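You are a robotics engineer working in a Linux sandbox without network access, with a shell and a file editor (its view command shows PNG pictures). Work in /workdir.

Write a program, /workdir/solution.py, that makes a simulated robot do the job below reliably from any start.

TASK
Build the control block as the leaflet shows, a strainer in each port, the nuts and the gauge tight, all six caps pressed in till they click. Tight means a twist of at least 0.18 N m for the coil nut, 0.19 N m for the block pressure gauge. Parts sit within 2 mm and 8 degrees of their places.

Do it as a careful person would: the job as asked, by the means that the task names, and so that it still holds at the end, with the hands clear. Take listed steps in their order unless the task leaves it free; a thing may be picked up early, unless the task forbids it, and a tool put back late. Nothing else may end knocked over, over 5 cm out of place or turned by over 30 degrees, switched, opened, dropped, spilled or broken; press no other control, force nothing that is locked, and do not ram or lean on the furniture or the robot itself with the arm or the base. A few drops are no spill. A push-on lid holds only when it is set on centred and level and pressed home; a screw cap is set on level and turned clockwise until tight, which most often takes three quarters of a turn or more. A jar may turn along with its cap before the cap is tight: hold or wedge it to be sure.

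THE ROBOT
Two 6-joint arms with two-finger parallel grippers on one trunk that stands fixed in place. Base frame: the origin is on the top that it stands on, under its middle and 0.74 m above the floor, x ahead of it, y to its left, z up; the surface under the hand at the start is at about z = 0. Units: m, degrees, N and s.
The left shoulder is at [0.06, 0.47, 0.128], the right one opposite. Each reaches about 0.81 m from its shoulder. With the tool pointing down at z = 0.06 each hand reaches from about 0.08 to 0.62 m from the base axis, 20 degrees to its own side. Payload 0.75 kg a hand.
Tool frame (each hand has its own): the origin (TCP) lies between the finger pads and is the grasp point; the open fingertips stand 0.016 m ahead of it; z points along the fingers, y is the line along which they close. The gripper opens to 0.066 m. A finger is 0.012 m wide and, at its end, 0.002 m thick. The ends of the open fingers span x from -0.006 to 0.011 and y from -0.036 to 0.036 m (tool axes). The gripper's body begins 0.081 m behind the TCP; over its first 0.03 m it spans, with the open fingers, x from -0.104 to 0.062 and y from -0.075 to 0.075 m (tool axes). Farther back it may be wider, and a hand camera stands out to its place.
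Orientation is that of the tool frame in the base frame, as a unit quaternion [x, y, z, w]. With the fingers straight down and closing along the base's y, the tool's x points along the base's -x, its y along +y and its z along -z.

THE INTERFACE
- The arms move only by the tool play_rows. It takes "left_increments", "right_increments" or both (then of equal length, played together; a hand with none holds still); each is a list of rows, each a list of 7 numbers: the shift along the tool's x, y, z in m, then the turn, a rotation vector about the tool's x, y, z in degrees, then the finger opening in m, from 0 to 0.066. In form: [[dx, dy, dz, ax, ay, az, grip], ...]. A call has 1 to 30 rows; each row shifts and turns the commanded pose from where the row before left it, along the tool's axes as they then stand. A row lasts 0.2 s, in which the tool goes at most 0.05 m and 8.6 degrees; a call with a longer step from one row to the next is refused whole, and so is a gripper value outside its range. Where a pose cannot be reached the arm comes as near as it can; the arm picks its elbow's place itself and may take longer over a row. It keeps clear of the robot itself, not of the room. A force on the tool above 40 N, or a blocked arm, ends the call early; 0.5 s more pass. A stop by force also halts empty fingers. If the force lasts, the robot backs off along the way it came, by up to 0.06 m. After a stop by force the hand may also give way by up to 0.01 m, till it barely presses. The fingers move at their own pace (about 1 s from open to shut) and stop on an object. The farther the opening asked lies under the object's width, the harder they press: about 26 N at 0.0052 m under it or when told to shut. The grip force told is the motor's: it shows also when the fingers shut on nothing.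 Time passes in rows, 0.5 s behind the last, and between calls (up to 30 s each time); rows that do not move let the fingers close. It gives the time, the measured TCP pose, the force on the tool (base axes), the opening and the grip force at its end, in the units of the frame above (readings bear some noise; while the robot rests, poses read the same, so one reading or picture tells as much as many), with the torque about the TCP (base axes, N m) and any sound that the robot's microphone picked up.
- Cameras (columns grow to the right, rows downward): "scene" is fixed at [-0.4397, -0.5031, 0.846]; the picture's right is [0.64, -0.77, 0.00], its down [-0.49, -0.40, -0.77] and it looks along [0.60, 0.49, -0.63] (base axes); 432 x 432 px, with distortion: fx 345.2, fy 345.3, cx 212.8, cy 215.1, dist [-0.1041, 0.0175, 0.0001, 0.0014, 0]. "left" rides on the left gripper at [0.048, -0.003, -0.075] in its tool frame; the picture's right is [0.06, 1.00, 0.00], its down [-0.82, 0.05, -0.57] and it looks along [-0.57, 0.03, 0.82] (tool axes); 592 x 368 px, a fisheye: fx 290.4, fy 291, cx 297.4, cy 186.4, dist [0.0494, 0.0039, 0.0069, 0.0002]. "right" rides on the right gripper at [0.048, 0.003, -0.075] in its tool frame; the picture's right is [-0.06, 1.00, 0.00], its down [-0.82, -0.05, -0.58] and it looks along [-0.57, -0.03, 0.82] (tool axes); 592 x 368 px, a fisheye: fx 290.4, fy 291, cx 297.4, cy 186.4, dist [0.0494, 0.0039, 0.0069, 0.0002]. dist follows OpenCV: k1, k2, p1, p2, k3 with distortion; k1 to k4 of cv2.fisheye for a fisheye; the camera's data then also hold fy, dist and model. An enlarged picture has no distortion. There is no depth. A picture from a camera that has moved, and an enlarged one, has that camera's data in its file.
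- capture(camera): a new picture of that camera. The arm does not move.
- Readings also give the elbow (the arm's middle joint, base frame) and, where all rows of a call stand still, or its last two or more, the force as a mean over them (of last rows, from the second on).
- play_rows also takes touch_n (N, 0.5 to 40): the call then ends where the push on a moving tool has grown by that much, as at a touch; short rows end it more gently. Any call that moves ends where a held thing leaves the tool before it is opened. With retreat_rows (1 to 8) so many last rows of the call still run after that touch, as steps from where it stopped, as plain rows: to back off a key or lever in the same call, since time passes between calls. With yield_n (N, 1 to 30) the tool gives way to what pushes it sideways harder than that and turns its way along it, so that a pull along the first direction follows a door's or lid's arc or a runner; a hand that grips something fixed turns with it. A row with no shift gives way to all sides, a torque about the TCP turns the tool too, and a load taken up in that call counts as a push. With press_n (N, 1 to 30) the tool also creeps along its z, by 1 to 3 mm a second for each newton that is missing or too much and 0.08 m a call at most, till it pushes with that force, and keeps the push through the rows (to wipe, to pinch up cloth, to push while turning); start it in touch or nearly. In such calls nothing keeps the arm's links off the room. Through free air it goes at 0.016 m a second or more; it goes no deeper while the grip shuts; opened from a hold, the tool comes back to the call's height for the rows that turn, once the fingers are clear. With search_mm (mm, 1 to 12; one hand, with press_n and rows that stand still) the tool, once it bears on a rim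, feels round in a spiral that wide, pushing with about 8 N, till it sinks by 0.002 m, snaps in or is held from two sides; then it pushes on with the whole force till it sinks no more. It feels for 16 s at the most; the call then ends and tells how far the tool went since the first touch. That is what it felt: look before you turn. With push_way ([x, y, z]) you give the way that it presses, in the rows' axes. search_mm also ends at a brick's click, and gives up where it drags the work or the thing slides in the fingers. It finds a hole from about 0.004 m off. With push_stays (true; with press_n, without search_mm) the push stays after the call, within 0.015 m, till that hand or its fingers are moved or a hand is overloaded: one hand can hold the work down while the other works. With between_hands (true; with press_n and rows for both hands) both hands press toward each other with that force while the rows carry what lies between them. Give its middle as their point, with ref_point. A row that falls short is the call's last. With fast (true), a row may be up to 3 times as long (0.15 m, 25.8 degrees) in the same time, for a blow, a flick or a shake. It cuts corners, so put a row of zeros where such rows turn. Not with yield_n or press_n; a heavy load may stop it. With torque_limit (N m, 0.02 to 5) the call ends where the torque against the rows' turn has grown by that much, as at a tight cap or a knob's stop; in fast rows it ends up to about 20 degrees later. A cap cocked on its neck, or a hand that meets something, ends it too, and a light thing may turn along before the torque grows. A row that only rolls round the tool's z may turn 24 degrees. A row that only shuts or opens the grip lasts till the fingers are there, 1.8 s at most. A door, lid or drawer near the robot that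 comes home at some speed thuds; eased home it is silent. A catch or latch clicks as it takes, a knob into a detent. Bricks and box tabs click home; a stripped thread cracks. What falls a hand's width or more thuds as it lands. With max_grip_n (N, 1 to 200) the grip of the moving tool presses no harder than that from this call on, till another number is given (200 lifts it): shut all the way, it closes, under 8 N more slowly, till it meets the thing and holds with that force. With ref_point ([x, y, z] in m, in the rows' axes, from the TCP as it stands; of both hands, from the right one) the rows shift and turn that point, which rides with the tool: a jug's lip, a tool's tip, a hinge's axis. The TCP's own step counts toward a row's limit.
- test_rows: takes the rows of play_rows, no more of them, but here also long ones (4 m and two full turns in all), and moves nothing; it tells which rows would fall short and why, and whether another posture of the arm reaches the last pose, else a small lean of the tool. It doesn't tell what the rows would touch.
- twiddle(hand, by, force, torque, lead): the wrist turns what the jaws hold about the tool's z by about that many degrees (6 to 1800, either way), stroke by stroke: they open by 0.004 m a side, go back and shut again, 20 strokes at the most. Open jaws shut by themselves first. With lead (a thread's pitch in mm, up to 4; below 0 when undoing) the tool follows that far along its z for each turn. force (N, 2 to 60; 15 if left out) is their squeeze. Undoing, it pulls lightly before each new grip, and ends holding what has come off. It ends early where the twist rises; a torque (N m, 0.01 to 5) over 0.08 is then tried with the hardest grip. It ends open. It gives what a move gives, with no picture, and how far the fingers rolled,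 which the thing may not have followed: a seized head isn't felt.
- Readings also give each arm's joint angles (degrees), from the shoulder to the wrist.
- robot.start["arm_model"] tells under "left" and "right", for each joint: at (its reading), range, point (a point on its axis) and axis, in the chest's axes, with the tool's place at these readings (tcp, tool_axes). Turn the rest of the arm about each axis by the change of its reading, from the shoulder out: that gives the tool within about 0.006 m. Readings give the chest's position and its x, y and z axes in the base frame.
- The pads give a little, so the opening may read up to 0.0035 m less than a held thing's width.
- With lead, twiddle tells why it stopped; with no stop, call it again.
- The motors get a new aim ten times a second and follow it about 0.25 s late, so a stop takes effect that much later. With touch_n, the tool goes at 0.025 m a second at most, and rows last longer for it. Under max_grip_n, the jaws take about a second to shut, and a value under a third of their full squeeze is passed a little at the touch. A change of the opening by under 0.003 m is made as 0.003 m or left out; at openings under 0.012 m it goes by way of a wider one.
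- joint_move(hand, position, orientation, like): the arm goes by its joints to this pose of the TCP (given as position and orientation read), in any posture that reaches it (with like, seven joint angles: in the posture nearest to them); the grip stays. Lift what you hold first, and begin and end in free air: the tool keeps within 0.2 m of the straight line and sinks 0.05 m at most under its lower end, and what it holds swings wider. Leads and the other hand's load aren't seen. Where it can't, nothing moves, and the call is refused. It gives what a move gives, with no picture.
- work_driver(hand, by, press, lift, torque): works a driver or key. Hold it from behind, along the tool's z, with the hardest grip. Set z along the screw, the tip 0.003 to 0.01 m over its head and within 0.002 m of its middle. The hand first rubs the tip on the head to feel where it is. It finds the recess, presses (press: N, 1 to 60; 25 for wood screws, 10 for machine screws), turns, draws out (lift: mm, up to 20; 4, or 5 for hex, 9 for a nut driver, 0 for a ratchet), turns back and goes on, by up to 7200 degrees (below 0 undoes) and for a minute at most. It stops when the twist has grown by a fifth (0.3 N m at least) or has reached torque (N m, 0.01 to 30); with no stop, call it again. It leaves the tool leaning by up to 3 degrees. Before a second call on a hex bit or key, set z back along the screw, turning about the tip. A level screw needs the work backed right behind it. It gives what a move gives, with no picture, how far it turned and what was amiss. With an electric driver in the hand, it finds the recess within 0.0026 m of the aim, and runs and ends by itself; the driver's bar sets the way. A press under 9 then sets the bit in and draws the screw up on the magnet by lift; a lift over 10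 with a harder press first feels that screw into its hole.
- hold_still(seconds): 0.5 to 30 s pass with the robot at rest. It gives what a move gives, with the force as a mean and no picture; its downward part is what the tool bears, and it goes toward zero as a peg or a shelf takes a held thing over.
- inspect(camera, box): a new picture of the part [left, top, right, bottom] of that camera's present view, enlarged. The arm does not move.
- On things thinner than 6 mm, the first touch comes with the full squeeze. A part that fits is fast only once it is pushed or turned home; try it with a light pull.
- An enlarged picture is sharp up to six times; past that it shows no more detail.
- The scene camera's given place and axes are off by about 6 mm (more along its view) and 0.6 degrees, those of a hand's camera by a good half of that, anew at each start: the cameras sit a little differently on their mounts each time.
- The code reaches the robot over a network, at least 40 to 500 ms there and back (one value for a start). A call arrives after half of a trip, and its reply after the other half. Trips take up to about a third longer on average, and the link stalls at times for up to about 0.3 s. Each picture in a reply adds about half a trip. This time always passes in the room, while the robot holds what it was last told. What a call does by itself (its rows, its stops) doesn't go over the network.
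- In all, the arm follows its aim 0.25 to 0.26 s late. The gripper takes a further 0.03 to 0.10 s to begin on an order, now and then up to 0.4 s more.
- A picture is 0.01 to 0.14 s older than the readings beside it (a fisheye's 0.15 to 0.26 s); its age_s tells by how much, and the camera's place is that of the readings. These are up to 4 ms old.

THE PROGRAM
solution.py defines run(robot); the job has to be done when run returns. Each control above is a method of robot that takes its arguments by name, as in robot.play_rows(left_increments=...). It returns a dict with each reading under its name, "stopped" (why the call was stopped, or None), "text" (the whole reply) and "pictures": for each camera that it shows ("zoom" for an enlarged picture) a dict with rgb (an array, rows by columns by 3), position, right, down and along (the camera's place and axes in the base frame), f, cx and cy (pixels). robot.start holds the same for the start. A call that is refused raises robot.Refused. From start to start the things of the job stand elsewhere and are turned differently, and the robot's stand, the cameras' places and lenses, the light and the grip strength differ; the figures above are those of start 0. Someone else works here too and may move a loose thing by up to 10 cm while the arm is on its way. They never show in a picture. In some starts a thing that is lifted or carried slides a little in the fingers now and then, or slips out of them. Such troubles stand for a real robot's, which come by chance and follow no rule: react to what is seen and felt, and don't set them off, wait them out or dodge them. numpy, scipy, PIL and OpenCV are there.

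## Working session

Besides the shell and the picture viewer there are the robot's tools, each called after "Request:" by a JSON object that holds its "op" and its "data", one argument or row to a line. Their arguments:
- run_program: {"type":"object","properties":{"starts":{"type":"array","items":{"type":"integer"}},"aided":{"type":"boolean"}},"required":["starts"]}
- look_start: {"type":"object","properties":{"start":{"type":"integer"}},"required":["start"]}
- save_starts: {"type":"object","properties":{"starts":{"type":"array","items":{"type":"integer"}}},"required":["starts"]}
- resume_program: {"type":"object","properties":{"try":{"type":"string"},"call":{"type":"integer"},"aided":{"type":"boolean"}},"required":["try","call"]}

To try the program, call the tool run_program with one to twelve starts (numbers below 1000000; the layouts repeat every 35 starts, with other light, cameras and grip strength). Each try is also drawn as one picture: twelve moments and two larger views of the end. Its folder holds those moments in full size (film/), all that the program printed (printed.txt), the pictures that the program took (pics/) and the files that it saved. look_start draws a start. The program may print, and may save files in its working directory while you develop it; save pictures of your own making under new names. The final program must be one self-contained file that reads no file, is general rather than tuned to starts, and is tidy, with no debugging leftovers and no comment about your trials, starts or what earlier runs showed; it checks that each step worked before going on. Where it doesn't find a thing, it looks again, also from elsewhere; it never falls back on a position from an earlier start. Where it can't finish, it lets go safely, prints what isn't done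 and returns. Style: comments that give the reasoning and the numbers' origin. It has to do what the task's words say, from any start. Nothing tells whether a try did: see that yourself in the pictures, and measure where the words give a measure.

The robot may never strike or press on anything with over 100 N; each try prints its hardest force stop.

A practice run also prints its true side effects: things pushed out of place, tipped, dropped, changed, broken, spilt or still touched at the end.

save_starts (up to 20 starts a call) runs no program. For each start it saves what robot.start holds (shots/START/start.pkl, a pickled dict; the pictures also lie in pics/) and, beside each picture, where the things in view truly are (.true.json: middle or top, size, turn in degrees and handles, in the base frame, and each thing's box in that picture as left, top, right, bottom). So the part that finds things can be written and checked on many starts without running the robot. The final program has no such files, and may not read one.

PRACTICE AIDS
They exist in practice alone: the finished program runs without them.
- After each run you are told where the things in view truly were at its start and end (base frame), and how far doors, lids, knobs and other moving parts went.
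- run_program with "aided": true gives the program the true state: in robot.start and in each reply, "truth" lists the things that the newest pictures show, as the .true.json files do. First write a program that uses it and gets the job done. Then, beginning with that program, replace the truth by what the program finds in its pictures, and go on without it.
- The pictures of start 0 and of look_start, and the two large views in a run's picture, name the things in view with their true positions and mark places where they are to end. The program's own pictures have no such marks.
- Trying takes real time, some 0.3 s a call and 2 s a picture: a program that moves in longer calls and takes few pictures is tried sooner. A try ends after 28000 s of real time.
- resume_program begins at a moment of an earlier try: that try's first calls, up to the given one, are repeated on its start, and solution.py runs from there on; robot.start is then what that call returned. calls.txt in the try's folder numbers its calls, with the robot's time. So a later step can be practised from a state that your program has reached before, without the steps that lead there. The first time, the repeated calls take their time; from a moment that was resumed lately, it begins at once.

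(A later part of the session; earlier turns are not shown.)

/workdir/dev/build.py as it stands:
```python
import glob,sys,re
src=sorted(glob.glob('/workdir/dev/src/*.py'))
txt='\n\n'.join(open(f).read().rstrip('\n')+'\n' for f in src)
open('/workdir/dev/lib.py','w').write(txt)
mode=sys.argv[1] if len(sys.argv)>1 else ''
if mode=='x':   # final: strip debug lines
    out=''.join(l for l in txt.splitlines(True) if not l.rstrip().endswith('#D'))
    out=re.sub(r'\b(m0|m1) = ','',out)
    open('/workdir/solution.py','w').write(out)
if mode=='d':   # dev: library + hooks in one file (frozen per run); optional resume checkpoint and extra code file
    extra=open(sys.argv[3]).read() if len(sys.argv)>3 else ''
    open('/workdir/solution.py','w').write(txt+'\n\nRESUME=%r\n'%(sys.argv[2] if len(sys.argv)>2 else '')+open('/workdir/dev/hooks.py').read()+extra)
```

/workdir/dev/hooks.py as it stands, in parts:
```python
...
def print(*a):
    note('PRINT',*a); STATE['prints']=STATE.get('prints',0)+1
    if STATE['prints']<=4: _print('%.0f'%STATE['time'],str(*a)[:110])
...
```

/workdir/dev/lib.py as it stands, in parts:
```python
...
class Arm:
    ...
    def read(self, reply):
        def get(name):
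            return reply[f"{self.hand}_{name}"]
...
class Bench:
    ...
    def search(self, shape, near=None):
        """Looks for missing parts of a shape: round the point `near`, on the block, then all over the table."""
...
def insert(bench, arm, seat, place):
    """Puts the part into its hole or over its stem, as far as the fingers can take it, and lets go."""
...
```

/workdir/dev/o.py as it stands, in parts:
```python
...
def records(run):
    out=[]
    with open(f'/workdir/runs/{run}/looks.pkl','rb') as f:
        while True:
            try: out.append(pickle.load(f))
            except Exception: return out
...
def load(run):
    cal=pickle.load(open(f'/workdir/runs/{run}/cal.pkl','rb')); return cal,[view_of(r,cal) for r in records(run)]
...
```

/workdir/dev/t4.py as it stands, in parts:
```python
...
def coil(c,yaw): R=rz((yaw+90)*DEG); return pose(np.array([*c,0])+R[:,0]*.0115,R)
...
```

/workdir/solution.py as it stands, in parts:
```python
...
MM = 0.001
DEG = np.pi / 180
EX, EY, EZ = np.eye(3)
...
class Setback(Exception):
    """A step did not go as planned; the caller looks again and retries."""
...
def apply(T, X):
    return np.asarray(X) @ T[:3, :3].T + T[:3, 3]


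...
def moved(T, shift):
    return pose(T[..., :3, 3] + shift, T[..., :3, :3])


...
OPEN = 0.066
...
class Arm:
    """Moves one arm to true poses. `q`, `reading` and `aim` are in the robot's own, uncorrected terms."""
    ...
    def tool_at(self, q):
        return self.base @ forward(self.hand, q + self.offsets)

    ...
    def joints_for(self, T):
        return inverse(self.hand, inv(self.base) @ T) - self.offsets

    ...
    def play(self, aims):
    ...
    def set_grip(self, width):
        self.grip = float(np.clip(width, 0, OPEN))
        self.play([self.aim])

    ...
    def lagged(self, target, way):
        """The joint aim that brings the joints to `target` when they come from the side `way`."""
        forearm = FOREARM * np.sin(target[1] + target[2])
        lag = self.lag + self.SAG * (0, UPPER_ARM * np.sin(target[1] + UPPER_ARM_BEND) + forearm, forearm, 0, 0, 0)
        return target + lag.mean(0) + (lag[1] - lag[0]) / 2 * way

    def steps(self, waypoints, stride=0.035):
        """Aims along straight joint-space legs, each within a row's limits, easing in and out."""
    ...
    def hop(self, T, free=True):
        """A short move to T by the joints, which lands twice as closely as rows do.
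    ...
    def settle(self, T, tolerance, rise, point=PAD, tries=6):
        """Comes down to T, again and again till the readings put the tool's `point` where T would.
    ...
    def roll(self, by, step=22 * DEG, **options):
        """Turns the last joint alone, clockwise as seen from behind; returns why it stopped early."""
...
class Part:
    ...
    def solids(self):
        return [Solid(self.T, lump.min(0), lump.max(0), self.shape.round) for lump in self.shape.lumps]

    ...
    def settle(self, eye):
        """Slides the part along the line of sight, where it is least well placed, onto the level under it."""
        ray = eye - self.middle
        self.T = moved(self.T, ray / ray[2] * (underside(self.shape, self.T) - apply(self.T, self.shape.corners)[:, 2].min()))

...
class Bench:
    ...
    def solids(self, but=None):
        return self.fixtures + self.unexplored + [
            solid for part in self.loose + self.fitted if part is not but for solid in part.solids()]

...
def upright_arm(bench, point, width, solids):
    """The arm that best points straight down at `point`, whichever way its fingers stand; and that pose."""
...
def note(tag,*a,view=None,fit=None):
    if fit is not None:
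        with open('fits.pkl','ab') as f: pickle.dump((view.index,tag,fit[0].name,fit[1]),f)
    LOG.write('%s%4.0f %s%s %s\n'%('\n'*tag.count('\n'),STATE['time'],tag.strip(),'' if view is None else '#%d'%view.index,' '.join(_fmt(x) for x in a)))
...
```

Request:
{"op": "run_program", "data": {
  "starts": [35,36,38,39,40,41,42,44,37,43,54,49],
  "aided": true
}}

```text
start 35: the program ran to its end; ended at 1878 s after 995 calls; force stops 0; side effects: none; picture: runs/028_start35/film.png
truly, at the start (base frame, m): coil spacer middle [0.184, 0.102, 0.005], turned 27.0 degrees; valve coil middle [0.425, 0.115, 0.022], turned -122.0 degrees; port strainer middle [0.266, -0.265, 0.011], turned -142.0 degrees; coil spacer middle [0.276, 0.356, 0.005], turned -27.0 degrees; valve coil middle [0.43, 0.314, 0.022], turned 60.0 degrees; port strainer middle [0.159, -0.19, 0.011], turned 44.0 degrees; coil spacer middle [0.091, 0.331, 0.005], turned 29.0 degrees; valve coil middle [0.316, 0.483, 0.022], turned -22.0 degrees; port strainer middle [0.272, -0.313, 0.011], turned -31.0 degrees; coil nut middle [0.235, 0.102, 0.007], turned -87.0 degrees; terminal cap middle [0.223, -0.315, 0.01], turned 178.0 degrees; block port cap middle [0.079, 0.051, 0.012], turned -49.0 degrees; coil nut middle [0.056, 0.22, 0.007], turned 105.0 degrees; terminal cap middle [0.142, 0.018, 0.01], turned -8.0 degrees; block port cap middle [0.245, -0.18, 0.012], turned 159.0 degrees; coil nut middle [0.153, 0.279, 0.007], turned 60.0 degrees
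truly, at the end (base frame, m): coil spacer middle [0.346, 0.05, 0.07], turned -2.0 degrees; valve coil middle [0.333, 0.115, 0.096], turned -90.0 degrees; port strainer middle [0.284, 0.083, 0.036], turned -110.0 degrees; coil spacer middle [0.345, 0.115, 0.07], turned -87.0 degrees; valve coil middle [0.334, 0.05, 0.096], turned -90.0 degrees; port strainer middle [0.284, -0.047, 0.036], turned -99.0 degrees; coil spacer middle [0.345, -0.015, 0.07], turned -71.0 degrees; valve coil middle [0.333, -0.015, 0.096], turned -91.0 degrees; port strainer middle [0.284, 0.017, 0.036], turned -114.0 degrees; coil nut middle [0.345, -0.015, 0.125], turned 130.0 degrees; terminal cap middle [0.313, 0.115, 0.106], turned -116.0 degrees; block port cap middle [0.284, 0.082, 0.061], turned 53.0 degrees; coil nut middle [0.345, 0.05, 0.125], turned -59.0 degrees; terminal cap middle [0.314, 0.05, 0.106], turned -11.0 degrees; block port cap middle [0.284, -0.048, 0.061], turned -121.0 degrees; coil nut middle [0.345, 0.115, 0.125], turned -102.0 degrees
206 strainer: the strainer is not as it was seen before
done [3, 3, 1, 3, 3, 3, 3] setbacks 1 sim 1878 real 1907 cpu 79

start 36: the program ran to its end; ended at 1911 s after 1197 calls; force stops 0; side effects: none; picture: runs/028_start36/film.png
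truly, at the start (base frame, m): coil spacer middle [0.264, 0.238, 0.005], turned 81.0 degrees; valve coil middle [0.496, 0.319, 0.022], turned 53.0 degrees; port strainer middle [0.487, -0.282, 0.011], turned -114.0 degrees; coil spacer middle [0.092, 0.166, 0.005], turned 141.0 degrees; valve coil middle [0.256, 0.169, 0.022], turned 103.0 degrees; port strainer middle [0.166, -0.048, 0.011], turned -133.0 degrees; coil spacer middle [0.264, 0.333, 0.005], turned -77.0 degrees; valve coil middle [0.046, 0.255, 0.022], turned -124.0 degrees; port strainer middle [0.407, -0.023, 0.011], turned -130.0 degrees; coil nut middle [0.416, 0.034, 0.007], turned -67.0 degrees; terminal cap middle [0.266, -0.293, 0.01], turned -68.0 degrees; block port cap middle [0.155, -0.106, 0.012], turned -6.0 degrees; coil nut middle [0.162, 0.138, 0.007], turned 146.0 degrees; terminal cap middle [0.225, -0.445, 0.01], turned 17.0 degrees; block port cap middle [0.406, -0.491, 0.012], turned 98.0 degrees; coil nut middle [0.427, 0.208, 0.007], turned 75.0 degrees
truly, at the end (base frame, m): coil spacer middle [0.345, 0.0, 0.07], turned 179.0 degrees; valve coil middle [0.334, 0.0, 0.096], turned -90.0 degrees; port strainer middle [0.284, -0.032, 0.036], turned -3.0 degrees; coil spacer middle [0.345, -0.065, 0.07], turned 10.0 degrees; valve coil middle [0.333, -0.066, 0.096], turned -84.0 degrees; port strainer middle [0.284, 0.032, 0.036], turned 96.0 degrees; coil spacer middle [0.346, 0.065, 0.07], turned -38.0 degrees; valve coil middle [0.334, 0.065, 0.096], turned -90.0 degrees; port strainer middle [0.284, -0.098, 0.036], turned 8.0 degrees; coil nut middle [0.345, -0.065, 0.125], turned 38.0 degrees; terminal cap middle [0.314, 0.065, 0.106], turned -72.0 degrees; block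 port cap middle [0.284, -0.033, 0.061], turned -27.0 degrees; coil nut middle [0.345, 0.0, 0.125], turned 139.0 degrees; terminal cap middle [0.313, -0.068, 0.106], turned -172.0 degrees; block port cap middle [0.284, 0.032, 0.061], turned -122.0 degrees; coil nut middle [0.345, 0.065, 0.125], turned 47.0 degrees
done [3, 3, 1, 3, 3, 3, 3] setbacks 0 sim 1911 real 1953 cpu 69

start 38: the program ran to its end; ended at 1647 s after 951 calls; force stops 0; side effects: none; picture: runs/028_start38/film.png
truly, at the start (base frame, m): coil spacer middle [0.425, 0.348, 0.005], turned 159.0 degrees; valve coil middle [0.311, 0.299, 0.022], turned 111.0 degrees; port strainer middle [0.474, -0.332, 0.011], turned 5.0 degrees; coil spacer middle [0.161, 0.11, 0.005], turned 71.0 degrees; valve coil middle [0.48, 0.443, 0.022], turned 73.0 degrees; port strainer middle [0.07, -0.336, 0.011], turned -84.0 degrees; coil spacer middle [0.332, 0.388, 0.005], turned 145.0 degrees; valve coil middle [0.332, 0.554, 0.022], turned 137.0 degrees; port strainer middle [0.403, 0.114, 0.011], turned 44.0 degrees; coil nut middle [0.399, 0.164, 0.007], turned 38.0 degrees; terminal cap middle [0.279, -0.388, 0.01], turned -23.0 degrees; block port cap middle [0.435, 0.009, 0.012], turned -101.0 degrees; coil nut middle [0.234, 0.126, 0.007], turned -120.0 degrees; terminal cap middle [0.08, 0.142, 0.01], turned 111.0 degrees; block port cap middle [0.175, -0.027, 0.012], turned 56.0 degrees; coil nut middle [0.141, 0.256, 0.007], turned -126.0 degrees
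truly, at the end (base frame, m): coil spacer middle [0.345, 0.035, 0.07], turned 179.0 degrees; valve coil middle [0.334, 0.035, 0.096], turned -90.0 degrees; coil spacer middle [0.345, 0.099, 0.07], turned -8.0 degrees; valve coil middle [0.334, 0.1, 0.096], turned -90.0 degrees; coil spacer middle [0.345, 0.165, 0.07], turned 145.0 degrees; valve coil middle [0.334, 0.165, 0.096], turned -91.0 degrees; port strainer middle [0.284, 0.067, 0.036], turned -54.0 degrees; coil nut middle [0.345, 0.1, 0.125], turned 54.0 degrees; terminal cap middle [0.314, 0.101, 0.106], turned 164.0 degrees; block port cap middle [0.284, 0.067, 0.061], turned -90.0 degrees; coil nut middle [0.345, 0.035, 0.125], turned 178.0 degrees; terminal cap middle [0.314, 0.035, 0.106], turned -9.0 degrees; block port cap middle [0.284, 0.132, 0.061], turned 126.0 degrees; coil nut middle [0.345, 0.165, 0.125], turned -73.0 degrees; terminal cap middle [0.314, 0.165, 0.106], turned -8.0 degrees; block port cap middle [0.284, 0.002, 0.061], turned 106.0 degrees
done [3, 3, 1, 3, 3, 3, 3] setbacks 0 sim 1647 real 1724 cpu 71

start 39: the program ran to its end; ended at 1574 s after 957 calls; force stops 0; side effects: none; picture: runs/028_start39/film.png
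truly, at the start (base frame, m): coil spacer middle [0.223, 0.235, 0.005], turned 65.0 degrees; valve coil middle [0.153, 0.295, 0.022], turned 166.0 degrees; port strainer middle [0.107, -0.089, 0.011], turned -150.0 degrees; coil spacer middle [0.241, 0.136, 0.005], turned -127.0 degrees; valve coil middle [0.056, 0.207, 0.022], turned -23.0 degrees; port strainer middle [0.341, -0.197, 0.011], turned 102.0 degrees; coil spacer middle [0.316, 0.179, 0.005], turned -42.0 degrees; valve coil middle [0.438, 0.414, 0.022], turned 167.0 degrees; port strainer middle [0.113, -0.178, 0.011], turned -24.0 degrees; coil nut middle [0.184, 0.093, 0.007], turned 11.0 degrees; terminal cap middle [0.164, -0.328, 0.01], turned -128.0 degrees; block port cap middle [0.125, 0.009, 0.012], turned 48.0 degrees; coil nut middle [0.289, 0.245, 0.007], turned -163.0 degrees; terminal cap middle [0.21, -0.455, 0.01], turned -176.0 degrees; block port cap middle [0.194, -0.076, 0.012], turned 23.0 degrees; coil nut middle [0.413, 0.227, 0.007], turned -150.0 degrees
truly, at the end (base frame, m): coil spacer middle [0.345, 0.0, 0.07], turned -105.0 degrees; valve coil middle [0.333, -0.066, 0.096], turned -84.0 degrees; port strainer middle [0.284, -0.098, 0.036], turned -78.0 degrees; coil spacer middle [0.345, 0.064, 0.07], turned 92.0 degrees; valve coil middle [0.333, -0.001, 0.096], turned -84.0 degrees; coil spacer middle [0.345, -0.065, 0.07], turned -102.0 degrees; valve coil middle [0.333, 0.065, 0.096], turned -90.0 degrees; port strainer middle [0.284, 0.032, 0.036], turned -26.0 degrees; coil nut middle [0.345, -0.065, 0.125], turned -110.0 degrees; terminal cap middle [0.313, -0.003, 0.106], turned -179.0 degrees; block port cap middle [0.284, 0.032, 0.061], turned 58.0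 degrees; coil nut middle [0.345, 0.065, 0.125], turned -8.0 degrees; terminal cap middle [0.313, 0.065, 0.106], turned 171.0 degrees; block port cap middle [0.284, -0.098, 0.061], turned 133.0 degrees; coil nut middle [0.345, 0.0, 0.125], turned -110.0 degrees; terminal cap middle [0.313, -0.068, 0.106], turned -7.0 degrees
done [3, 3, 1, 3, 3, 3, 3] setbacks 0 sim 1574 real 1702 cpu 69

start 40: the program ran to its end; ended at 1615 s after 988 calls; force stops 0; side effects: none; picture: runs/028_start40/film.png
truly, at the start (base frame, m): coil spacer middle [0.337, 0.327, 0.005], turned -21.0 degrees; valve coil middle [0.091, 0.212, 0.022], turned -95.0 degrees; port strainer middle [0.427, -0.219, 0.011], turned -174.0 degrees; coil spacer middle [0.336, 0.469, 0.005], turned -118.0 degrees; valve coil middle [0.159, 0.281, 0.022], turned -178.0 degrees; port strainer middle [0.39, -0.316, 0.011], turned -22.0 degrees; coil spacer middle [0.364, 0.22, 0.005], turned 103.0 degrees; valve coil middle [0.023, 0.291, 0.022], turned -60.0 degrees; port strainer middle [0.085, -0.046, 0.011], turned 95.0 degrees; coil nut middle [0.147, -0.064, 0.007], turned -4.0 degrees; terminal cap middle [0.16, 0.145, 0.01], turned -164.0 degrees; block port cap middle [0.147, -0.136, 0.012], turned 167.0 degrees; coil nut middle [0.362, 0.107, 0.007], turned 72.0 degrees; terminal cap middle [0.163, -0.329, 0.01], turned 168.0 degrees; block port cap middle [-0.018, -0.145, 0.012], turned 29.0 degrees; coil nut middle [0.472, 0.404, 0.007], turned -89.0 degrees
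truly, at the end (base frame, m): coil spacer middle [0.295, 0.05, 0.07], turned -171.0 degrees; valve coil middle [0.283, 0.051, 0.096], turned -90.0 degrees; port strainer middle [0.234, 0.017, 0.036], turned -1.0 degrees; coil spacer middle [0.295, 0.115, 0.07], turned -129.0 degrees; valve coil middle [0.283, 0.116, 0.096], turned -90.0 degrees; port strainer middle [0.234, -0.048, 0.036], turned 129.0 degrees; coil spacer middle [0.295, -0.015, 0.07], turned -148.0 degrees; valve coil middle [0.283, -0.015, 0.096], turned -86.0 degrees; port strainer middle [0.234, 0.083, 0.036], turned -100.0 degrees; coil nut middle [0.295, 0.05, 0.125], turned 166.0 degrees; terminal cap middle [0.263, 0.051, 0.106], turned 81.0 degrees; block port cap middle [0.234, 0.017, 0.061], turned 167.0 degrees; coil nut middle [0.295, -0.015, 0.125], turned -139.0 degrees; terminal cap middle [0.263, 0.116, 0.106], turned -25.0 degrees; block port cap middle [0.234, -0.048, 0.061], turned 38.0 degrees; coil nut middle [0.295, 0.115, 0.125], turned 49.0 degrees
done [3, 3, 1, 3, 3, 3, 3] setbacks 0 sim 1615 real 1711 cpu 72

start 41: the program ran to its end; ended at 1741 s after 1072 calls; force stops 0; side effects: none; picture: runs/028_start41/film.png
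truly, at the start (base frame, m): coil spacer middle [0.09, 0.04, 0.005], turned 89.0 degrees; valve coil middle [0.21, 0.117, 0.022], turned -142.0 degrees; port strainer middle [0.225, -0.26, 0.011], turned 130.0 degrees; coil spacer middle [0.119, 0.339, 0.005], turned -31.0 degrees; valve coil middle [0.413, 0.383, 0.022], turned 43.0 degrees; port strainer middle [0.244, -0.116, 0.011], turned 130.0 degrees; coil spacer middle [0.216, 0.2, 0.005], turned -155.0 degrees; valve coil middle [0.311, 0.419, 0.022], turned 93.0 degrees; port strainer middle [0.163, -0.308, 0.011], turned 128.0 degrees; coil nut middle [0.405, 0.106, 0.007], turned 157.0 degrees; terminal cap middle [0.4, 0.055, 0.009], turned -70.0 degrees; block port cap middle [0.198, -0.092, 0.012], turned 163.0 degrees; coil nut middle [0.249, 0.273, 0.007], turned 75.0 degrees; terminal cap middle [0.177, -0.005, 0.01], turned -106.0 degrees; block port cap middle [0.085, -0.17, 0.012], turned 8.0 degrees; coil nut middle [0.24, 0.406, 0.007], turned -137.0 degrees
truly, at the end (base frame, m): coil spacer middle [0.345, 0.035, 0.07], turned -72.0 degrees; valve coil middle [0.334, 0.1, 0.096], turned -90.0 degrees; port strainer middle [0.284, 0.003, 0.036], turned 102.0 degrees; coil spacer middle [0.345, 0.165, 0.07], turned -171.0 degrees; valve coil middle [0.333, 0.036, 0.096], turned -91.0 degrees; port strainer middle [0.284, 0.133, 0.036], turned 141.0 degrees; coil spacer middle [0.345, 0.1, 0.07], turned -176.0 degrees; valve coil middle [0.334, 0.165, 0.096], turned -90.0 degrees; coil nut middle [0.345, 0.165, 0.125], turned -22.0 degrees; terminal cap middle [0.313, 0.036, 0.106], turned 9.0 degrees; block port cap middle [0.284, 0.132, 0.061], turned 132.0 degrees; coil nut middle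 [0.345, 0.1, 0.125], turned -103.0 degrees; terminal cap middle [0.314, 0.165, 0.107], turned -170.0 degrees; block port cap middle [0.284, 0.067, 0.061], turned 19.0 degrees; coil nut middle [0.345, 0.035, 0.125], turned 41.0 degrees; terminal cap middle [0.314, 0.1, 0.106], turned 171.0 degrees
done [3, 3, 1, 3, 3, 3, 3] setbacks 0 sim 1741 real 1861 cpu 75

start 42: the program ran to its end; ended at 1799 s after 1015 calls; force stops 0; side effects: none; picture: runs/028_start42/film.png
truly, at the start (base frame, m): coil spacer middle [0.31, 0.233, 0.005], turned 155.0 degrees; valve coil middle [0.212, -0.076, 0.022], turned 171.0 degrees; port strainer middle [0.154, -0.129, 0.011], turned -60.0 degrees; coil spacer middle [0.582, 0.282, 0.005], turned -18.0 degrees; valve coil middle [0.402, 0.188, 0.022], turned 113.0 degrees; port strainer middle [0.453, 0.049, 0.011], turned -10.0 degrees; coil spacer middle [0.391, 0.291, 0.005], turned -176.0 degrees; valve coil middle [0.061, 0.288, 0.022], turned -160.0 degrees; port strainer middle [0.206, -0.352, 0.011], turned -152.0 degrees; coil nut middle [0.297, 0.47, 0.007], turned 169.0 degrees; terminal cap middle [0.195, -0.158, 0.01], turned 162.0 degrees; block port cap middle [0.405, -0.074, 0.012], turned -2.0 degrees; coil nut middle [0.479, 0.287, 0.007], turned -33.0 degrees; terminal cap middle [0.128, -0.068, 0.01], turned 0.0 degrees; block port cap middle [0.41, -0.164, 0.012], turned -69.0 degrees; coil nut middle [0.257, 0.182, 0.007], turned 145.0 degrees
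truly, at the end (base frame, m): coil spacer middle [0.344, 0.0, 0.07], turned -39.0 degrees; valve coil middle [0.333, -0.065, 0.096], turned -90.0 degrees; port strainer middle [0.284, 0.032, 0.036], turned -36.0 degrees; coil spacer middle [0.345, 0.065, 0.07], turned 41.0 degrees; valve coil middle [0.333, 0.0, 0.096], turned -94.0 degrees; port strainer middle [0.284, -0.032, 0.036], turned -80.0 degrees; coil spacer middle [0.345, -0.065, 0.07], turned 144.0 degrees; valve coil middle [0.333, 0.065, 0.096], turned -90.0 degrees; port strainer middle [0.284, -0.097, 0.036], turned 28.0 degrees; coil nut middle [0.345, 0.065, 0.125], turned -3.0 degrees; terminal cap middle [0.313, 0.001, 0.106], turned -31.0 degrees; block port cap middle [0.284, 0.032, 0.061], turned -101.0 degrees; coil nut middle [0.345, -0.065, 0.125], turned -65.0 degrees; terminal cap middle [0.313, 0.065, 0.106], turned -7.0 degrees; block port cap middle [0.284, -0.033, 0.061], turned 71.0 degrees; coil nut middle [0.345, 0.0, 0.125], turned 76.0 degrees
done [3, 3, 1, 3, 3, 3, 3] setbacks 0 sim 1799 real 1837 cpu 78

start 44: the program ran to its end; ended at 1733 s after 980 calls; force stops 0; side effects: none; picture: runs/028_start44/film.png
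truly, at the start (base frame, m): coil spacer middle [0.241, 0.223, 0.005], turned 162.0 degrees; valve coil middle [0.468, 0.3, 0.022], turned 2.0 degrees; port strainer middle [0.439, -0.008, 0.011], turned 6.0 degrees; coil spacer middle [0.168, 0.079, 0.005], turned -96.0 degrees; valve coil middle [0.298, 0.343, 0.022], turned -180.0 degrees; port strainer middle [0.433, -0.102, 0.011], turned 123.0 degrees; coil spacer middle [0.029, 0.146, 0.005], turned 25.0 degrees; valve coil middle [0.352, 0.25, 0.022], turned 134.0 degrees; port strainer middle [0.255, -0.247, 0.011], turned 179.0 degrees; coil nut middle [0.249, 0.424, 0.007], turned 93.0 degrees; terminal cap middle [0.489, -0.347, 0.01], turned 99.0 degrees; block port cap middle [0.154, 0.008, 0.012], turned -145.0 degrees; coil nut middle [0.126, 0.284, 0.007], turned -174.0 degrees; terminal cap middle [0.128, -0.264, 0.01], turned 114.0 degrees; block port cap middle [0.219, -0.361, 0.012], turned -117.0 degrees; coil nut middle [0.084, 0.111, 0.007], turned -117.0 degrees
truly, at the end (base frame, m): coil spacer middle [0.345, 0.0, 0.07], turned 162.0 degrees; valve coil middle [0.333, -0.001, 0.096], turned -84.0 degrees; coil spacer middle [0.345, -0.065, 0.07], turned -26.0 degrees; valve coil middle [0.334, 0.065, 0.096], turned -90.0 degrees; port strainer middle [0.284, 0.032, 0.036], turned -78.0 degrees; valve coil middle [0.334, -0.065, 0.096], turned -90.0 degrees; port strainer middle [0.284, -0.097, 0.036], turned 9.0 degrees; coil nut middle [0.345, 0.065, 0.125], turned -29.0 degrees; terminal cap middle [0.314, -0.065, 0.106], turned -32.0 degrees; block port cap middle [0.284, -0.033, 0.061], turned 61.0 degrees; coil nut middle [0.345, 0.0, 0.125], turned -79.0 degrees; terminal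 cap middle [0.313, -0.003, 0.106], turned 10.0 degrees; block port cap middle [0.284, -0.098, 0.061], turned 43.0 degrees; coil nut middle [0.345, -0.065, 0.125], turned 132.0 degrees; terminal cap middle [0.314, 0.065, 0.106], turned -40.0 degrees; block port cap middle [0.284, 0.032, 0.061], turned 164.0 degrees
371 port cap: the port cap is not as it was seen before
done [3, 3, 1, 3, 3, 3, 3] setbacks 1 sim 1733 real 1834 cpu 82

start 37: the program ran to its end; ended at 1842 s after 949 calls; force stops 0; side effects: none; picture: runs/028_start37/film.png
truly, at the start (base frame, m): coil spacer middle [0.081, 0.049, 0.005], turned 117.0 degrees; valve coil middle [0.352, 0.28, 0.022], turned -152.0 degrees; port strainer middle [0.413, 0.119, 0.011], turned -99.0 degrees; coil spacer middle [0.216, 0.096, 0.005], turned 148.0 degrees; valve coil middle [0.252, 0.368, 0.022], turned 60.0 degrees; port strainer middle [0.138, 0.073, 0.011], turned 159.0 degrees; coil spacer middle [0.27, 0.535, 0.005], turned 59.0 degrees; valve coil middle [0.433, 0.523, 0.022], turned 19.0 degrees; port strainer middle [0.447, -0.064, 0.011], turned -7.0 degrees; coil nut middle [0.238, 0.189, 0.007], turned -116.0 degrees; terminal cap middle [0.422, 0.059, 0.01], turned -38.0 degrees; block port cap middle [0.401, -0.089, 0.012], turned -136.0 degrees; coil nut middle [0.264, 0.305, 0.007], turned 172.0 degrees; terminal cap middle [0.225, -0.119, 0.01], turned 1.0 degrees; block port cap middle [0.113, -0.241, 0.012], turned -104.0 degrees; coil nut middle [0.127, 0.279, 0.007], turned 157.0 degrees
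truly, at the end (base frame, m): coil spacer middle [0.345, 0.035, 0.07], turned -143.0 degrees; valve coil middle [0.333, 0.035, 0.096], turned -86.0 degrees; port strainer middle [0.284, 0.067, 0.036], turned 38.0 degrees; coil spacer middle [0.345, 0.165, 0.07], turned -33.0 degrees; valve coil middle [0.333, 0.165, 0.096], turned -90.0 degrees; port strainer middle [0.284, 0.132, 0.036], turned 64.0 degrees; coil spacer middle [0.345, 0.1, 0.07], turned 168.0 degrees; valve coil middle [0.333, 0.101, 0.096], turned -90.0 degrees; port strainer middle [0.284, 0.002, 0.036], turned 161.0 degrees; coil nut middle [0.345, 0.035, 0.125], turned 94.0 degrees; terminal cap middle [0.313, 0.101, 0.106], turned 27.0 degrees; block port cap middle [0.284, 0.067, 0.061], turned 134.0 degrees; coil nut middle [0.345, 0.1, 0.125], turned 10.0 degrees; terminal cap middle [0.313, 0.166, 0.106], turned 135.0 degrees; block port cap middle [0.284, 0.003, 0.061], turned -55.0 degrees; coil nut middle [0.345, 0.165, 0.125], turned 87.0 degrees
1513 terminal cap: the terminal cap is not as it was seen before
done [3, 3, 1, 3, 3, 3, 3] setbacks 1 sim 1842 real 1875 cpu 73

start 43: the program ran to its end; ended at 1654 s after 987 calls; force stops 0; side effects: none; picture: runs/028_start43/film.png
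truly, at the start (base frame, m): coil spacer middle [0.29, 0.455, 0.005], turned 7.0 degrees; valve coil middle [0.277, 0.344, 0.022], turned 21.0 degrees; port strainer middle [0.31, -0.412, 0.011], turned 114.0 degrees; coil spacer middle [0.124, 0.31, 0.005], turned 25.0 degrees; valve coil middle [0.392, 0.214, 0.022], turned 140.0 degrees; port strainer middle [0.183, -0.303, 0.011], turned 100.0 degrees; coil spacer middle [0.344, 0.302, 0.005], turned -161.0 degrees; valve coil middle [0.411, 0.433, 0.022], turned -146.0 degrees; port strainer middle [0.131, -0.304, 0.011], turned 79.0 degrees; coil nut middle [0.188, 0.345, 0.007], turned 179.0 degrees; terminal cap middle [0.402, -0.135, 0.01], turned -80.0 degrees; block port cap middle [0.214, -0.454, 0.012], turned 28.0 degrees; coil nut middle [0.485, 0.286, 0.007], turned -116.0 degrees; terminal cap middle [0.284, -0.248, 0.01], turned -96.0 degrees; block port cap middle [0.199, 0.076, 0.012], turned 163.0 degrees; coil nut middle [0.214, 0.237, 0.007], turned 53.0 degrees
truly, at the end (base frame, m): coil spacer middle [0.346, 0.115, 0.07], turned 107.0 degrees; valve coil middle [0.334, 0.05, 0.096], turned -90.0 degrees; port strainer middle [0.284, 0.017, 0.036], turned -78.0 degrees; coil spacer middle [0.345, -0.015, 0.07], turned -155.0 degrees; valve coil middle [0.334, 0.115, 0.096], turned -90.0 degrees; port strainer middle [0.284, 0.083, 0.036], turned 102.0 degrees; coil spacer middle [0.345, 0.05, 0.07], turned -72.0 degrees; valve coil middle [0.333, -0.015, 0.096], turned -91.0 degrees; port strainer middle [0.284, -0.048, 0.036], turned 58.0 degrees; coil nut middle [0.345, -0.015, 0.125], turned -90.0 degrees; terminal cap middle [0.313, -0.014, 0.106], turned -140.0 degrees; block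 port cap middle [0.284, -0.048, 0.061], turned -51.0 degrees; coil nut middle [0.345, 0.115, 0.125], turned 2.0 degrees; terminal cap middle [0.314, 0.05, 0.106], turned -29.0 degrees; block port cap middle [0.284, 0.082, 0.061], turned 84.0 degrees; coil nut middle [0.345, 0.05, 0.125], turned -129.0 degrees
done [3, 3, 1, 3, 3, 3, 3] setbacks 0 sim 1654 real 1763 cpu 73

start 54: the program ran to its end; ended at 1596 s after 921 calls; force stops 0; side effects: none; picture: runs/028_start54/film.png
truly, at the start (base frame, m): coil spacer middle [0.337, 0.164, 0.005], turned 38.0 degrees; valve coil middle [0.424, -0.016, 0.022], turned 1.0 degrees; port strainer middle [0.306, -0.351, 0.011], turned 99.0 degrees; coil spacer middle [0.449, 0.187, 0.005], turned 73.0 degrees; valve coil middle [0.304, 0.251, 0.022], turned 146.0 degrees; port strainer middle [0.526, -0.398, 0.011], turned 14.0 degrees; coil spacer middle [0.497, 0.392, 0.005], turned -156.0 degrees; valve coil middle [0.22, 0.449, 0.022], turned 16.0 degrees; port strainer middle [0.131, -0.224, 0.011], turned -17.0 degrees; coil nut middle [0.437, 0.106, 0.007], turned -39.0 degrees; terminal cap middle [0.198, -0.025, 0.01], turned -31.0 degrees; block port cap middle [0.075, -0.214, 0.012], turned 122.0 degrees; coil nut middle [0.224, 0.335, 0.007], turned -1.0 degrees; terminal cap middle [0.229, -0.096, 0.01], turned -5.0 degrees; block port cap middle [0.138, -0.039, 0.012], turned 103.0 degrees; coil nut middle [0.074, 0.053, 0.007], turned 94.0 degrees
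truly, at the end (base frame, m): coil spacer middle [0.345, 0.065, 0.07], turned -42.0 degrees; valve coil middle [0.334, -0.065, 0.096], turned -90.0 degrees; port strainer middle [0.284, 0.032, 0.036], turned -148.0 degrees; coil spacer middle [0.345, -0.065, 0.07], turned 33.0 degrees; valve coil middle [0.333, 0.0, 0.096], turned -90.0 degrees; port strainer middle [0.284, -0.032, 0.036], turned 144.0 degrees; valve coil middle [0.334, 0.065, 0.096], turned -90.0 degrees; port strainer middle [0.284, -0.098, 0.036], turned 34.0 degrees; coil nut middle [0.345, 0.065, 0.125], turned -101.0 degrees; terminal cap middle [0.314, 0.065, 0.106], turned -7.0 degrees; block port cap middle [0.284, -0.033, 0.061], turned 0.0 degrees; coil nut middle [0.345, 0.0, 0.125], turned -112.0 degrees; terminal cap middle [0.314, -0.065, 0.106], turned -119.0 degrees; block port cap middle [0.284, 0.032, 0.061], turned -88.0 degrees; coil nut middle [0.345, -0.065, 0.125], turned 153.0 degrees; terminal cap middle [0.313, 0.0, 0.106], turned -129.0 degrees
done [3, 3, 1, 3, 3, 3, 3] setbacks 0 sim 1596 real 1680 cpu 68

start 49: the program ran to its end; ended at 2016 s after 1111 calls; force stops 0; side effects: none; picture: runs/028_start49/film.png
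truly, at the start (base frame, m): coil spacer middle [0.12, 0.011, 0.005], turned 141.0 degrees; valve coil middle [0.512, 0.344, 0.022], turned -110.0 degrees; port strainer middle [0.034, -0.097, 0.011], turned 156.0 degrees; coil spacer middle [0.169, 0.219, 0.005], turned 74.0 degrees; valve coil middle [0.341, 0.242, 0.022], turned 82.0 degrees; port strainer middle [0.213, -0.105, 0.011], turned 103.0 degrees; coil spacer middle [0.38, 0.44, 0.005], turned 153.0 degrees; valve coil middle [0.363, 0.342, 0.022], turned -142.0 degrees; port strainer middle [0.209, -0.071, 0.011], turned 9.0 degrees; coil nut middle [0.243, 0.206, 0.007], turned 132.0 degrees; terminal cap middle [0.427, 0.138, 0.01], turned 73.0 degrees; block port cap middle [0.17, 0.1, 0.012], turned 20.0 degrees; coil nut middle [0.285, 0.328, 0.007], turned 67.0 degrees; terminal cap middle [0.268, -0.231, 0.01], turned 35.0 degrees; block port cap middle [0.102, -0.206, 0.012], turned 16.0 degrees; coil nut middle [0.042, 0.213, 0.007], turned -123.0 degrees
truly, at the end (base frame, m): coil spacer middle [0.345, -0.015, 0.07], turned 2.0 degrees; valve coil middle [0.333, 0.05, 0.096], turned -86.0 degrees; coil spacer middle [0.345, 0.115, 0.07], turned -65.0 degrees; valve coil middle [0.334, 0.115, 0.096], turned -91.0 degrees; port strainer middle [0.284, 0.018, 0.036], turned 60.0 degrees; coil spacer middle [0.345, 0.05, 0.07], turned -37.0 degrees; valve coil middle [0.333, -0.016, 0.096], turned -85.0 degrees; port strainer middle [0.284, 0.082, 0.036], turned 136.0 degrees; coil nut middle [0.345, -0.015, 0.125], turned 175.0 degrees; terminal cap middle [0.314, 0.115, 0.106], turned 169.0 degrees; block port cap middle [0.284, 0.082, 0.061], turned -139.0 degrees; coil nut middle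 [0.345, 0.05, 0.125], turned 108.0 degrees; terminal cap middle [0.313, -0.018, 0.106], turned 170.0 degrees; block port cap middle [0.284, -0.048, 0.061], turned -135.0 degrees; coil nut middle [0.345, 0.115, 0.125], turned 106.0 degrees; terminal cap middle [0.313, 0.048, 0.107], turned 165.0 degrees
done [3, 3, 1, 3, 3, 3, 3] setbacks 0 sim 2015 real 2094 cpu 75
```

```bash
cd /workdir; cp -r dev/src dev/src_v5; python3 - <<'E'
import re,glob,pickle,sys
sys.path.insert(0,'/workdir/dev')
for s in (36,39,40,42,44,37,49,35):
    run=f'/workdir/runs/028_start{s}'; F={}
    with open(run+'/fits.pkl','rb') as f:
        while True:
            try: i,tag,name,T=pickle.load(f); F[i]=name
            except Exception: break
    out=[]
    for l in open(run+'/log.txt'):
        m=re.match(r'\s*(\d+) seat#(\d+) \S+ \[(.*)\]',l)
        if m and F[int(m[2])]=='coil': out.append(m[3].split()[-1])
        m=re.match(r'\s*\d+ PICK (coil|nut) (\d) (\w)',l)
        if m: out.append(' |'+m[1][0]+m[2]+m[3])
    print(s,' '.join(out))
E
```

```text
36  |c0l 0.1  |c1l 0.0  |c2l 0.1  |n0l -0.1  |n1l 0.1  |n2l 6.0
39  |c0l 0.0  |c1l -0.1  |c2l 0.0  |n0l -0.2  |n1l 5.8  |n2r 5.9
40  |c0l -0.1  |c1l -0.1  |c2l -0.3  |n0l -0.3  |n1l -0.3  |n2l 3.5
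42  |c0l -0.1  |c2r 0.1  |c1l 0.3  |n0l -0.4  |n1l -3.7  |n2l -0.1
44  |c0l 0.1  |c1l -0.1  |c2l 0.4  |n0l -0.1  |n1l 5.6  |n2r 0.3
37  |c2l -0.3  |c0l 0.0  |c1l -0.0  |n1l -0.4  |n0l -0.2  |n2l 4.2
49  |c0l -0.2  |c1l -0.2  |c2l -0.3  |n1l 4.3  |n0l -0.7  |n2l 5.1
35  |c0l 0.2  |c1l -0.1  |c2l -0.7  |n0l -0.2  |n1l -0.3  |n2l -0.8
```

```bash
cd /workdir/dev; cat > t44.py <<'E'
from o import *
import re
for s in sys.argv[1:]:
    run='028_start'+s; L=open(f'/workdir/runs/{run}/log.txt').read().split('\n')
    t0=min(float(l.split()[0]) for l in L if 'PICK nut' in l); t1=min(float(l.split()[0]) for l in L if 'PICK terminal' in l)
    ev=[(float(l.split()[0]),l[5:150]) for l in L if l.strip() and l.split()[0].isdigit() and t0<=float(l.split()[0])<=t1 and re.search('PICK|peck|down|push|stroke|nip|!!',l)]
    last={}
    for r in records(run):
        if t0<=r['time']<=t1:
            for t in r['truth'] or []:
                if t['name']=='valve coil':
                    k=round(t['centre'][1]/.02)
                    k=min(last,key=lambda q:abs(q-k)) if last and min(abs(q-k) for q in last)<2 else k
                    if last.get(k)!=t['yaw'] or r['by']=='insert' and t['yaw']!=-90: ev.append((r['time'],'   >>> coil y=%.3f yaw %.0f (%s)'%(t['centre'][1],t['yaw'],r['by'])))
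                    last[k]=t['yaw']
    print('==',s)
    for t,l in sorted(ev,key=lambda e:e[0]): print('%4.0f'%t,l)
E
python3 t44.py 39 49
```

```text
== 39
 790 PICK nut 0 left [292.9 244.3 7.0] rest0 lean0 w26 e1
 796    >>> coil y=-0.065 yaw -90 (pick)
 796    >>> coil y=0.000 yaw -90 (pick)
 796    >>> coil y=0.065 yaw -90 (pick)
 818 peck [0.0 -0.6 -0.3] [0.3 -0.2 -2.7]
 819 down [0.3 -0.2 6.2] 1.2
 844 stroke 164° 0.14 [-0.9 -0.0 -2.5] None
 864 stroke 164° 0.15 [-0.8 -0.2 -3.4] None
 879 stroke 165° 0.15 [-0.6 -0.5 -3.0] None
 896 stroke 165° 0.15 [-1.4 0.4 -3.5] None
 912 stroke 165° 0.12 [-0.7 0.1 -3.7] None
 927 stroke 164° 0.13 [-0.6 -0.2 -3.3] None
 942 stroke 9° 0.00 [-1.5 0.6 -4.2] stopped
 956 nip [0.28, 0.34] [-1.8 0.1 -2.0] 
 963 PICK nut 1 left [415.8 228.9 7.0] rest0 lean10 w26 e1
 984 peck [-0.6 0.5 -1.2] [-0.7 0.4 -3.6]
 986 down [-0.7 0.5 5.3] 0.3
1012 stroke 164° 0.09 [-2.1 1.0 -6.7] None
1033 stroke 165° 0.17 [-1.0 0.1 -6.1] None
1052 stroke 164° 0.13 [-0.5 -0.3 -1.0] None
1071 stroke 165° 0.11 [-0.1 -0.7 3.3] None
1092 stroke 164° 0.16 [-0.9 0.4 1.0] None
1109 stroke 164° 0.15 [-1.3 0.2 1.5] None
1124 stroke 41° 0.27 [-1.4 -1.5 -2.0] stopped
1136 nip [0.16, 0.12, 0.21, 0.2, 0.34, 0.34] [-1.8 0.3 1.3] 
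1140    >>> coil y=-0.001 yaw -84 (views_of)
1142 PICK nut 2 right [187.7 92.8 7.0] rest0 lean0 w26 e1
1175 peck [-0.5 -0.5 -1.3] [-1.2 -0.1 -3.6]
1176 down [-1.1 -0.1 5.4] 0.4
1180    >>> coil y=-0.001 yaw -84 (insert)
1200 stroke 165° 0.17 [-0.5 0.7 -3.8] None
1216 stroke 165° 0.13 [-1.0 -0.4 -4.4] None
1232 stroke 164° 0.16 [-0.8 -0.1 -3.4] None
1247 stroke 165° 0.16 [-0.9 0.0 -3.4] None
1263 stroke 164° 0.15 [-0.7 -0.1 -0.3] None
1278 stroke 165° 0.18 [-0.9 0.5 -1.5] None
1295 stroke 16° 0.05 [-1.0 -0.1 -5.1] stopped
1319 nip [0.14, 0.11, 0.09, 0.09, 0.15, 0.2, 0.26, 0.23, 0.27, 0.22, 0.2, 0.18, 0.13, 0.08, 0.12, 0.2, 0.25, 0.29] [-0.8 -0.6 -1.9] 
1326    >>> coil y=-0.066 yaw -84 (views_of)
1327 PICK terminal cap 0 right [153.7 -275.3 9.5] rest1 lean45 w19 e12
== 49
 967 PICK nut 1 left [285.5 332.1 7.0] rest0 lean0 w26 e1
 972    >>> coil y=0.050 yaw -90 (pick)
 972    >>> coil y=0.115 yaw -90 (pick)
 972    >>> coil y=-0.015 yaw -90 (pick)
 994 peck [-0.2 0.1 -2.3] [-0.2 -0.0 -3.3]
 996 down [-0.2 -0.1 5.6] 0.6
1026 stroke 163° 0.16 [-0.4 0.1 -4.7] None
1043 stroke 164° 0.14 [-1.2 0.8 -5.5] None
1062 stroke 165° 0.16 [-0.7 0.2 -3.6] None
1081 stroke 164° 0.17 [-1.5 1.0 -5.4] None
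1098 stroke 164° 0.12 [-0.2 -0.3 -3.6] None
1115 stroke 164° 0.15 [-1.1 0.6 -5.0] None
1133 stroke 126° -0.04 [17.9 9.4 -3.3] stopped
1156 nip [0.25, 0.25, 0.23, 0.19, 0.15, 0.15, 0.11, 0.19, 0.2, 0.24, 0.28, 0.3] [-1.5 0.4 -4.1] 
1162    >>> coil y=0.050 yaw -86 (views_of)
1164 PICK nut 0 left [45.4 213.7 7.0] rest0 lean0 w26 e1
1198 peck [-0.4 -0.2 -0.8] [-0.6 0.0 -3.2]
1200 down [-0.6 0.0 5.8] 0.8
1203    >>> coil y=0.050 yaw -86 (insert)
1228 stroke 164° 0.14 [-0.2 -0.0 -2.7] None
1251 stroke 165° 0.13 [0.1 -0.1 -2.0] None
1269 stroke 164° 0.18 [-0.3 -0.0 -3.3] None
1287 stroke 164° 0.11 [0.1 -0.4 -2.7] None
1311 stroke 164° 0.14 [-0.2 -0.0 -2.4] None
1330 stroke 165° 0.16 [-0.4 0.1 -4.4] None
1349 stroke 59° 0.20 [0.6 3.7 -4.0] stopped
1375 nip [0.13, 0.18, 0.26, 0.19, 0.22, 0.24, 0.25, 0.15, 0.15, 0.16, 0.1, 0.21, 0.25, 0.27, 0.35] [-1.5 0.7 -2.6] 
1380    >>> coil y=0.115 yaw -91 (views_of)
1383 PICK nut 2 left [246.1 208.7 7.0] rest0 lean10 w26 e1
1406 peck [-0.3 0.2 -0.6] [-0.4 -0.1 -3.4]
1408 down [-0.4 -0.2 5.5] 0.5
1412    >>> coil y=0.050 yaw -86 (insert)
1412    >>> coil y=0.115 yaw -91 (insert)
1441 stroke 164° 0.15 [-0.7 -0.9 0.9] None
1461 stroke 164° 0.14 [-0.1 1.1 -5.5] None
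1480 stroke 164° 0.12 [-0.6 -1.0 -0.3] None
1497 stroke 164° 0.15 [-0.3 0.1 -3.6] None
1513 stroke 165° 0.11 [-0.8 -0.5 -0.7] None
1535 stroke 164° 0.13 [-0.4 -0.1 -0.3] None
1556 stroke 71° -0.01 [-1.5 0.6 0.1] stopped
1580 nip [0.17, 0.2, 0.14, 0.16, 0.04, 0.14, 0.13, 0.17, 0.2, 0.2, 0.27, 0.22, 0.17] [-0.2 -3.1 1.2] 
1608 nip [0.25, 0.25, 0.2, 0.19, 0.13, 0.14, 0.11, 0.15, 0.18, 0.25, 0.25, 0.29, 0.21, 0.23, 0.12] [-0.8 -3.2 -0.0] 
1629 nip [0.23, 0.26, 0.21, 0.18, 0.13, 0.12, 0.11, 0.17, 0.16, 0.23, 0.32, 0.22, 0.3] [-0.5 -1.3 -2.8] 
1635    >>> coil y=-0.016 yaw -85 (views_of)
1638 PICK terminal cap 2 right [276.5 -228.6 9.5] rest1 lean41 w19 e15
```

```bash
cd /workdir/dev; cat > t45.py <<'E'
import re,glob,pickle,sys,numpy as np
rows=[]
for run in sorted(sum([glob.glob(f'/workdir/runs/{r}_*') for r in sys.argv[1:]],[])):
    F={}
    with open(run+'/fits.pkl','rb') as f:
        while True:
            try: i,tag,name,T=pickle.load(f); F[i]=name
            except Exception: break
    cur=None
    for l in open(run+'/log.txt'):
        if 'FINISH nut' in l: cur=cur or dict(z=[],side=[],nips=0,nz=[])
        if cur is None: continue
        m=re.search(r'(stroke|nip) .*\[(\S+) (\S+) (\S+)\]',l)
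        if m: cur['z' if m[1]=='stroke' else 'nz'].append(float(m[4])); cur['side'].append(np.hypot(float(m[2]),float(m[3])))
        m=re.match(r'\s*(\d+) seat#(\d+) \S+ \[(.*)\]',l)
        if m and F[int(m[2])]=='coil': rows.append((min(cur['z']+cur['nz']),float(m[3].split()[-1]),max(cur['side']),len(cur['nz']),run[-7:],cur['z'])); cur=None
rows.sort()
print(' '.join('%.1f:%+.0f%s'%(r[0],r[1],'*'*(r[2]>5)) for r in rows))
Z=np.concatenate([r[5] for r in rows]); print(len(Z),np.percentile(Z,[0,2,10,50,90,98,100]))
print('nips',np.bincount([r[3] for r in rows]),'side',np.percentile([r[2] for r in rows],[50,75,90,100]))
print([ (r[4],r[1],r[5]) for r in rows if r[1]<-1.5])
E
python3 t45.py 027 028
```

```text
Traceback (most recent call last):
  File "/workdir/dev/t45.py", line 18, in <module>
    print(' '.join('%.1f:%+.0f%s'%(r[0],r[1],'*'*(r[2]>5)) for r in rows))
          ~~~~~~~~^^^^^^^^^^^^^^^^^^^^^^^^^^^^^^^^^^^^^^^^^^^^^^^^^^^^^^^
  File "/workdir/dev/t45.py", line 18, in <genexpr>
    print(' '.join('%.1f:%+.0f%s'%(r[0],r[1],'*'*(r[2]>5)) for r in rows))
                                             ~~~^^~~~~~~~
TypeError: can't multiply sequence by non-int of type 'numpy.bool'
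```

```bash
cd /workdir/dev; sed -i "s/'\*'\*(r\[2\]>5)/'*'*int(r[2]>5)/" t45.py; python3 t45.py 027 028
```

```text
-7.1:-4 -6.7:+6 -6.2:+6 -5.7:+0 -5.7:+4 -5.6:-0 -5.6:+6 -5.5:-0 -5.5:+4* -5.5:+5 -5.4:-0 -5.4:-0 -5.4:+4* -5.2:+1 -5.1:+1 -5.1:+6 -4.8:-0 -4.8:-0 -4.7:-0 -4.5:+6 -4.4:-1 -4.4:-0 -4.4:+0 -4.3:-0 -4.3:-0 -4.3:-0 -4.3:+0 -4.3:+0 -4.3:+0 -4.2:-0 -4.2:-0 -4.2:+0 -4.2:+6 -4.0:-0 -4.0:-0 -4.0:-0 -3.9:-0 -3.9:-0 -3.9:-0 -3.9:-0 -3.9:+1 -3.8:-1 -3.8:-0 -3.8:-0 -3.8:-0 -3.8:+0 -3.7:-0 -3.7:-0 -3.7:-0 -3.6:-1 -3.6:-0 -3.5:-0 -3.4:-0 -3.3:-0 -3.3:-0 -3.3:-0 -3.3:-0 -3.3:+0 -3.2:-0 -3.2:-0 -3.1:-0 -2.9:-0 -2.9:+0 -2.8:-0 -2.6:-1 -2.6:+0 -2.2:-1 -2.2:-0 -1.2:-0 -1.2:+0 -1.1:-1 -1.0:-1
506 [-7.1  -5.4  -3.95 -2.3  -0.1   1.3   4.2 ]
nips [ 0 69  1  2] side [ 1.67006097  2.34653523  3.29757373 20.21806123]
[('start42', -3.7, [0.0, -7.1, -0.1, 0.1, -0.4, -1.5, -1.5])]
```

```bash
cd /workdir; python3 - <<'E'
import sys; sys.path.insert(0,'dev'); from ed import sub
sub('80','''    arm, tool = upright_arm(bench, apply(seat.home, point + EZ * 3 * MM), width, bench.solids(seat.part))
    opening = width + 0.009
''','''    # The soft arm sinks by up to 7 mm in a stroke; from this height the fingers' ends stay off the coil.
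    arm, tool = upright_arm(bench, apply(seat.home, point + EZ * 5 * MM), width, bench.solids(seat.part))
    opening = width + 0.009

    def poised(height):
        """The tool's pose at this height over its hold, with the last joint as it stands."""
        return arm.tool_at(np.r_[arm.joints_for(moved(tool, EZ * height))[:5], arm.q[5]])
''')
sub('80','''            arm.hop(arm.tool_at(np.r_[arm.joints_for(moved(tool, EZ * 0.016))[:5], arm.q[5]]))
        arm.roll(roll - 6 * DEG - arm.q[5])
        m0 = arm.settle(arm.tool_at(np.r_[arm.joints_for(tool)[:5], arm.q[5]]), 0.7 * MM, 1.2 * MM)
''','''            arm.hop(poised(0.014))
        arm.hop(poised(0.007))  # so that the way back drags nothing along
        arm.roll(roll - 6 * DEG - arm.q[5])
        m0 = arm.settle(poised(0), 0.7 * MM, 1.2 * MM)
''')
E
cat > dev/x_drop.py <<'E'
DROP=dict(rng=None,n=0)
_follow=Arm.follow
def _follow2(self,waypoints):
    if DROP['rng'] is None and self.load: DROP['rng']=np.random.default_rng(int(abs(self.offsets[3])*1e7))
    rng=DROP['rng']; name=self.load and self.load.shape.name
    if name and DROP['n']<4 and rng.random()<dict(coil=.4,gauge=.3).get(name,.06):
        path=[self.q,*waypoints]; aims=self.steps([self.lagged(b,np.clip((b-a)/DEG,-1,1)) for a,b in zip(path,path[1:])])
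        k=rng.integers(3,9)
        if len(aims)>k+2:
            DROP['n']+=1
            self.play(aims[:k+1]); self.set_grip(min(OPEN,self.width+.014)); self.play([self.aim]*3)
            note('\nDROP',name,self.tool[:3,3]); self.grip=0
            raise Setback('dropped on purpose')
    return _follow(self,waypoints)
Arm.follow=_follow2
E
python3 dev/build.py d "" dev/x_drop.py; python3 dev/lint.py solution.py
```

```text
(no output)
```

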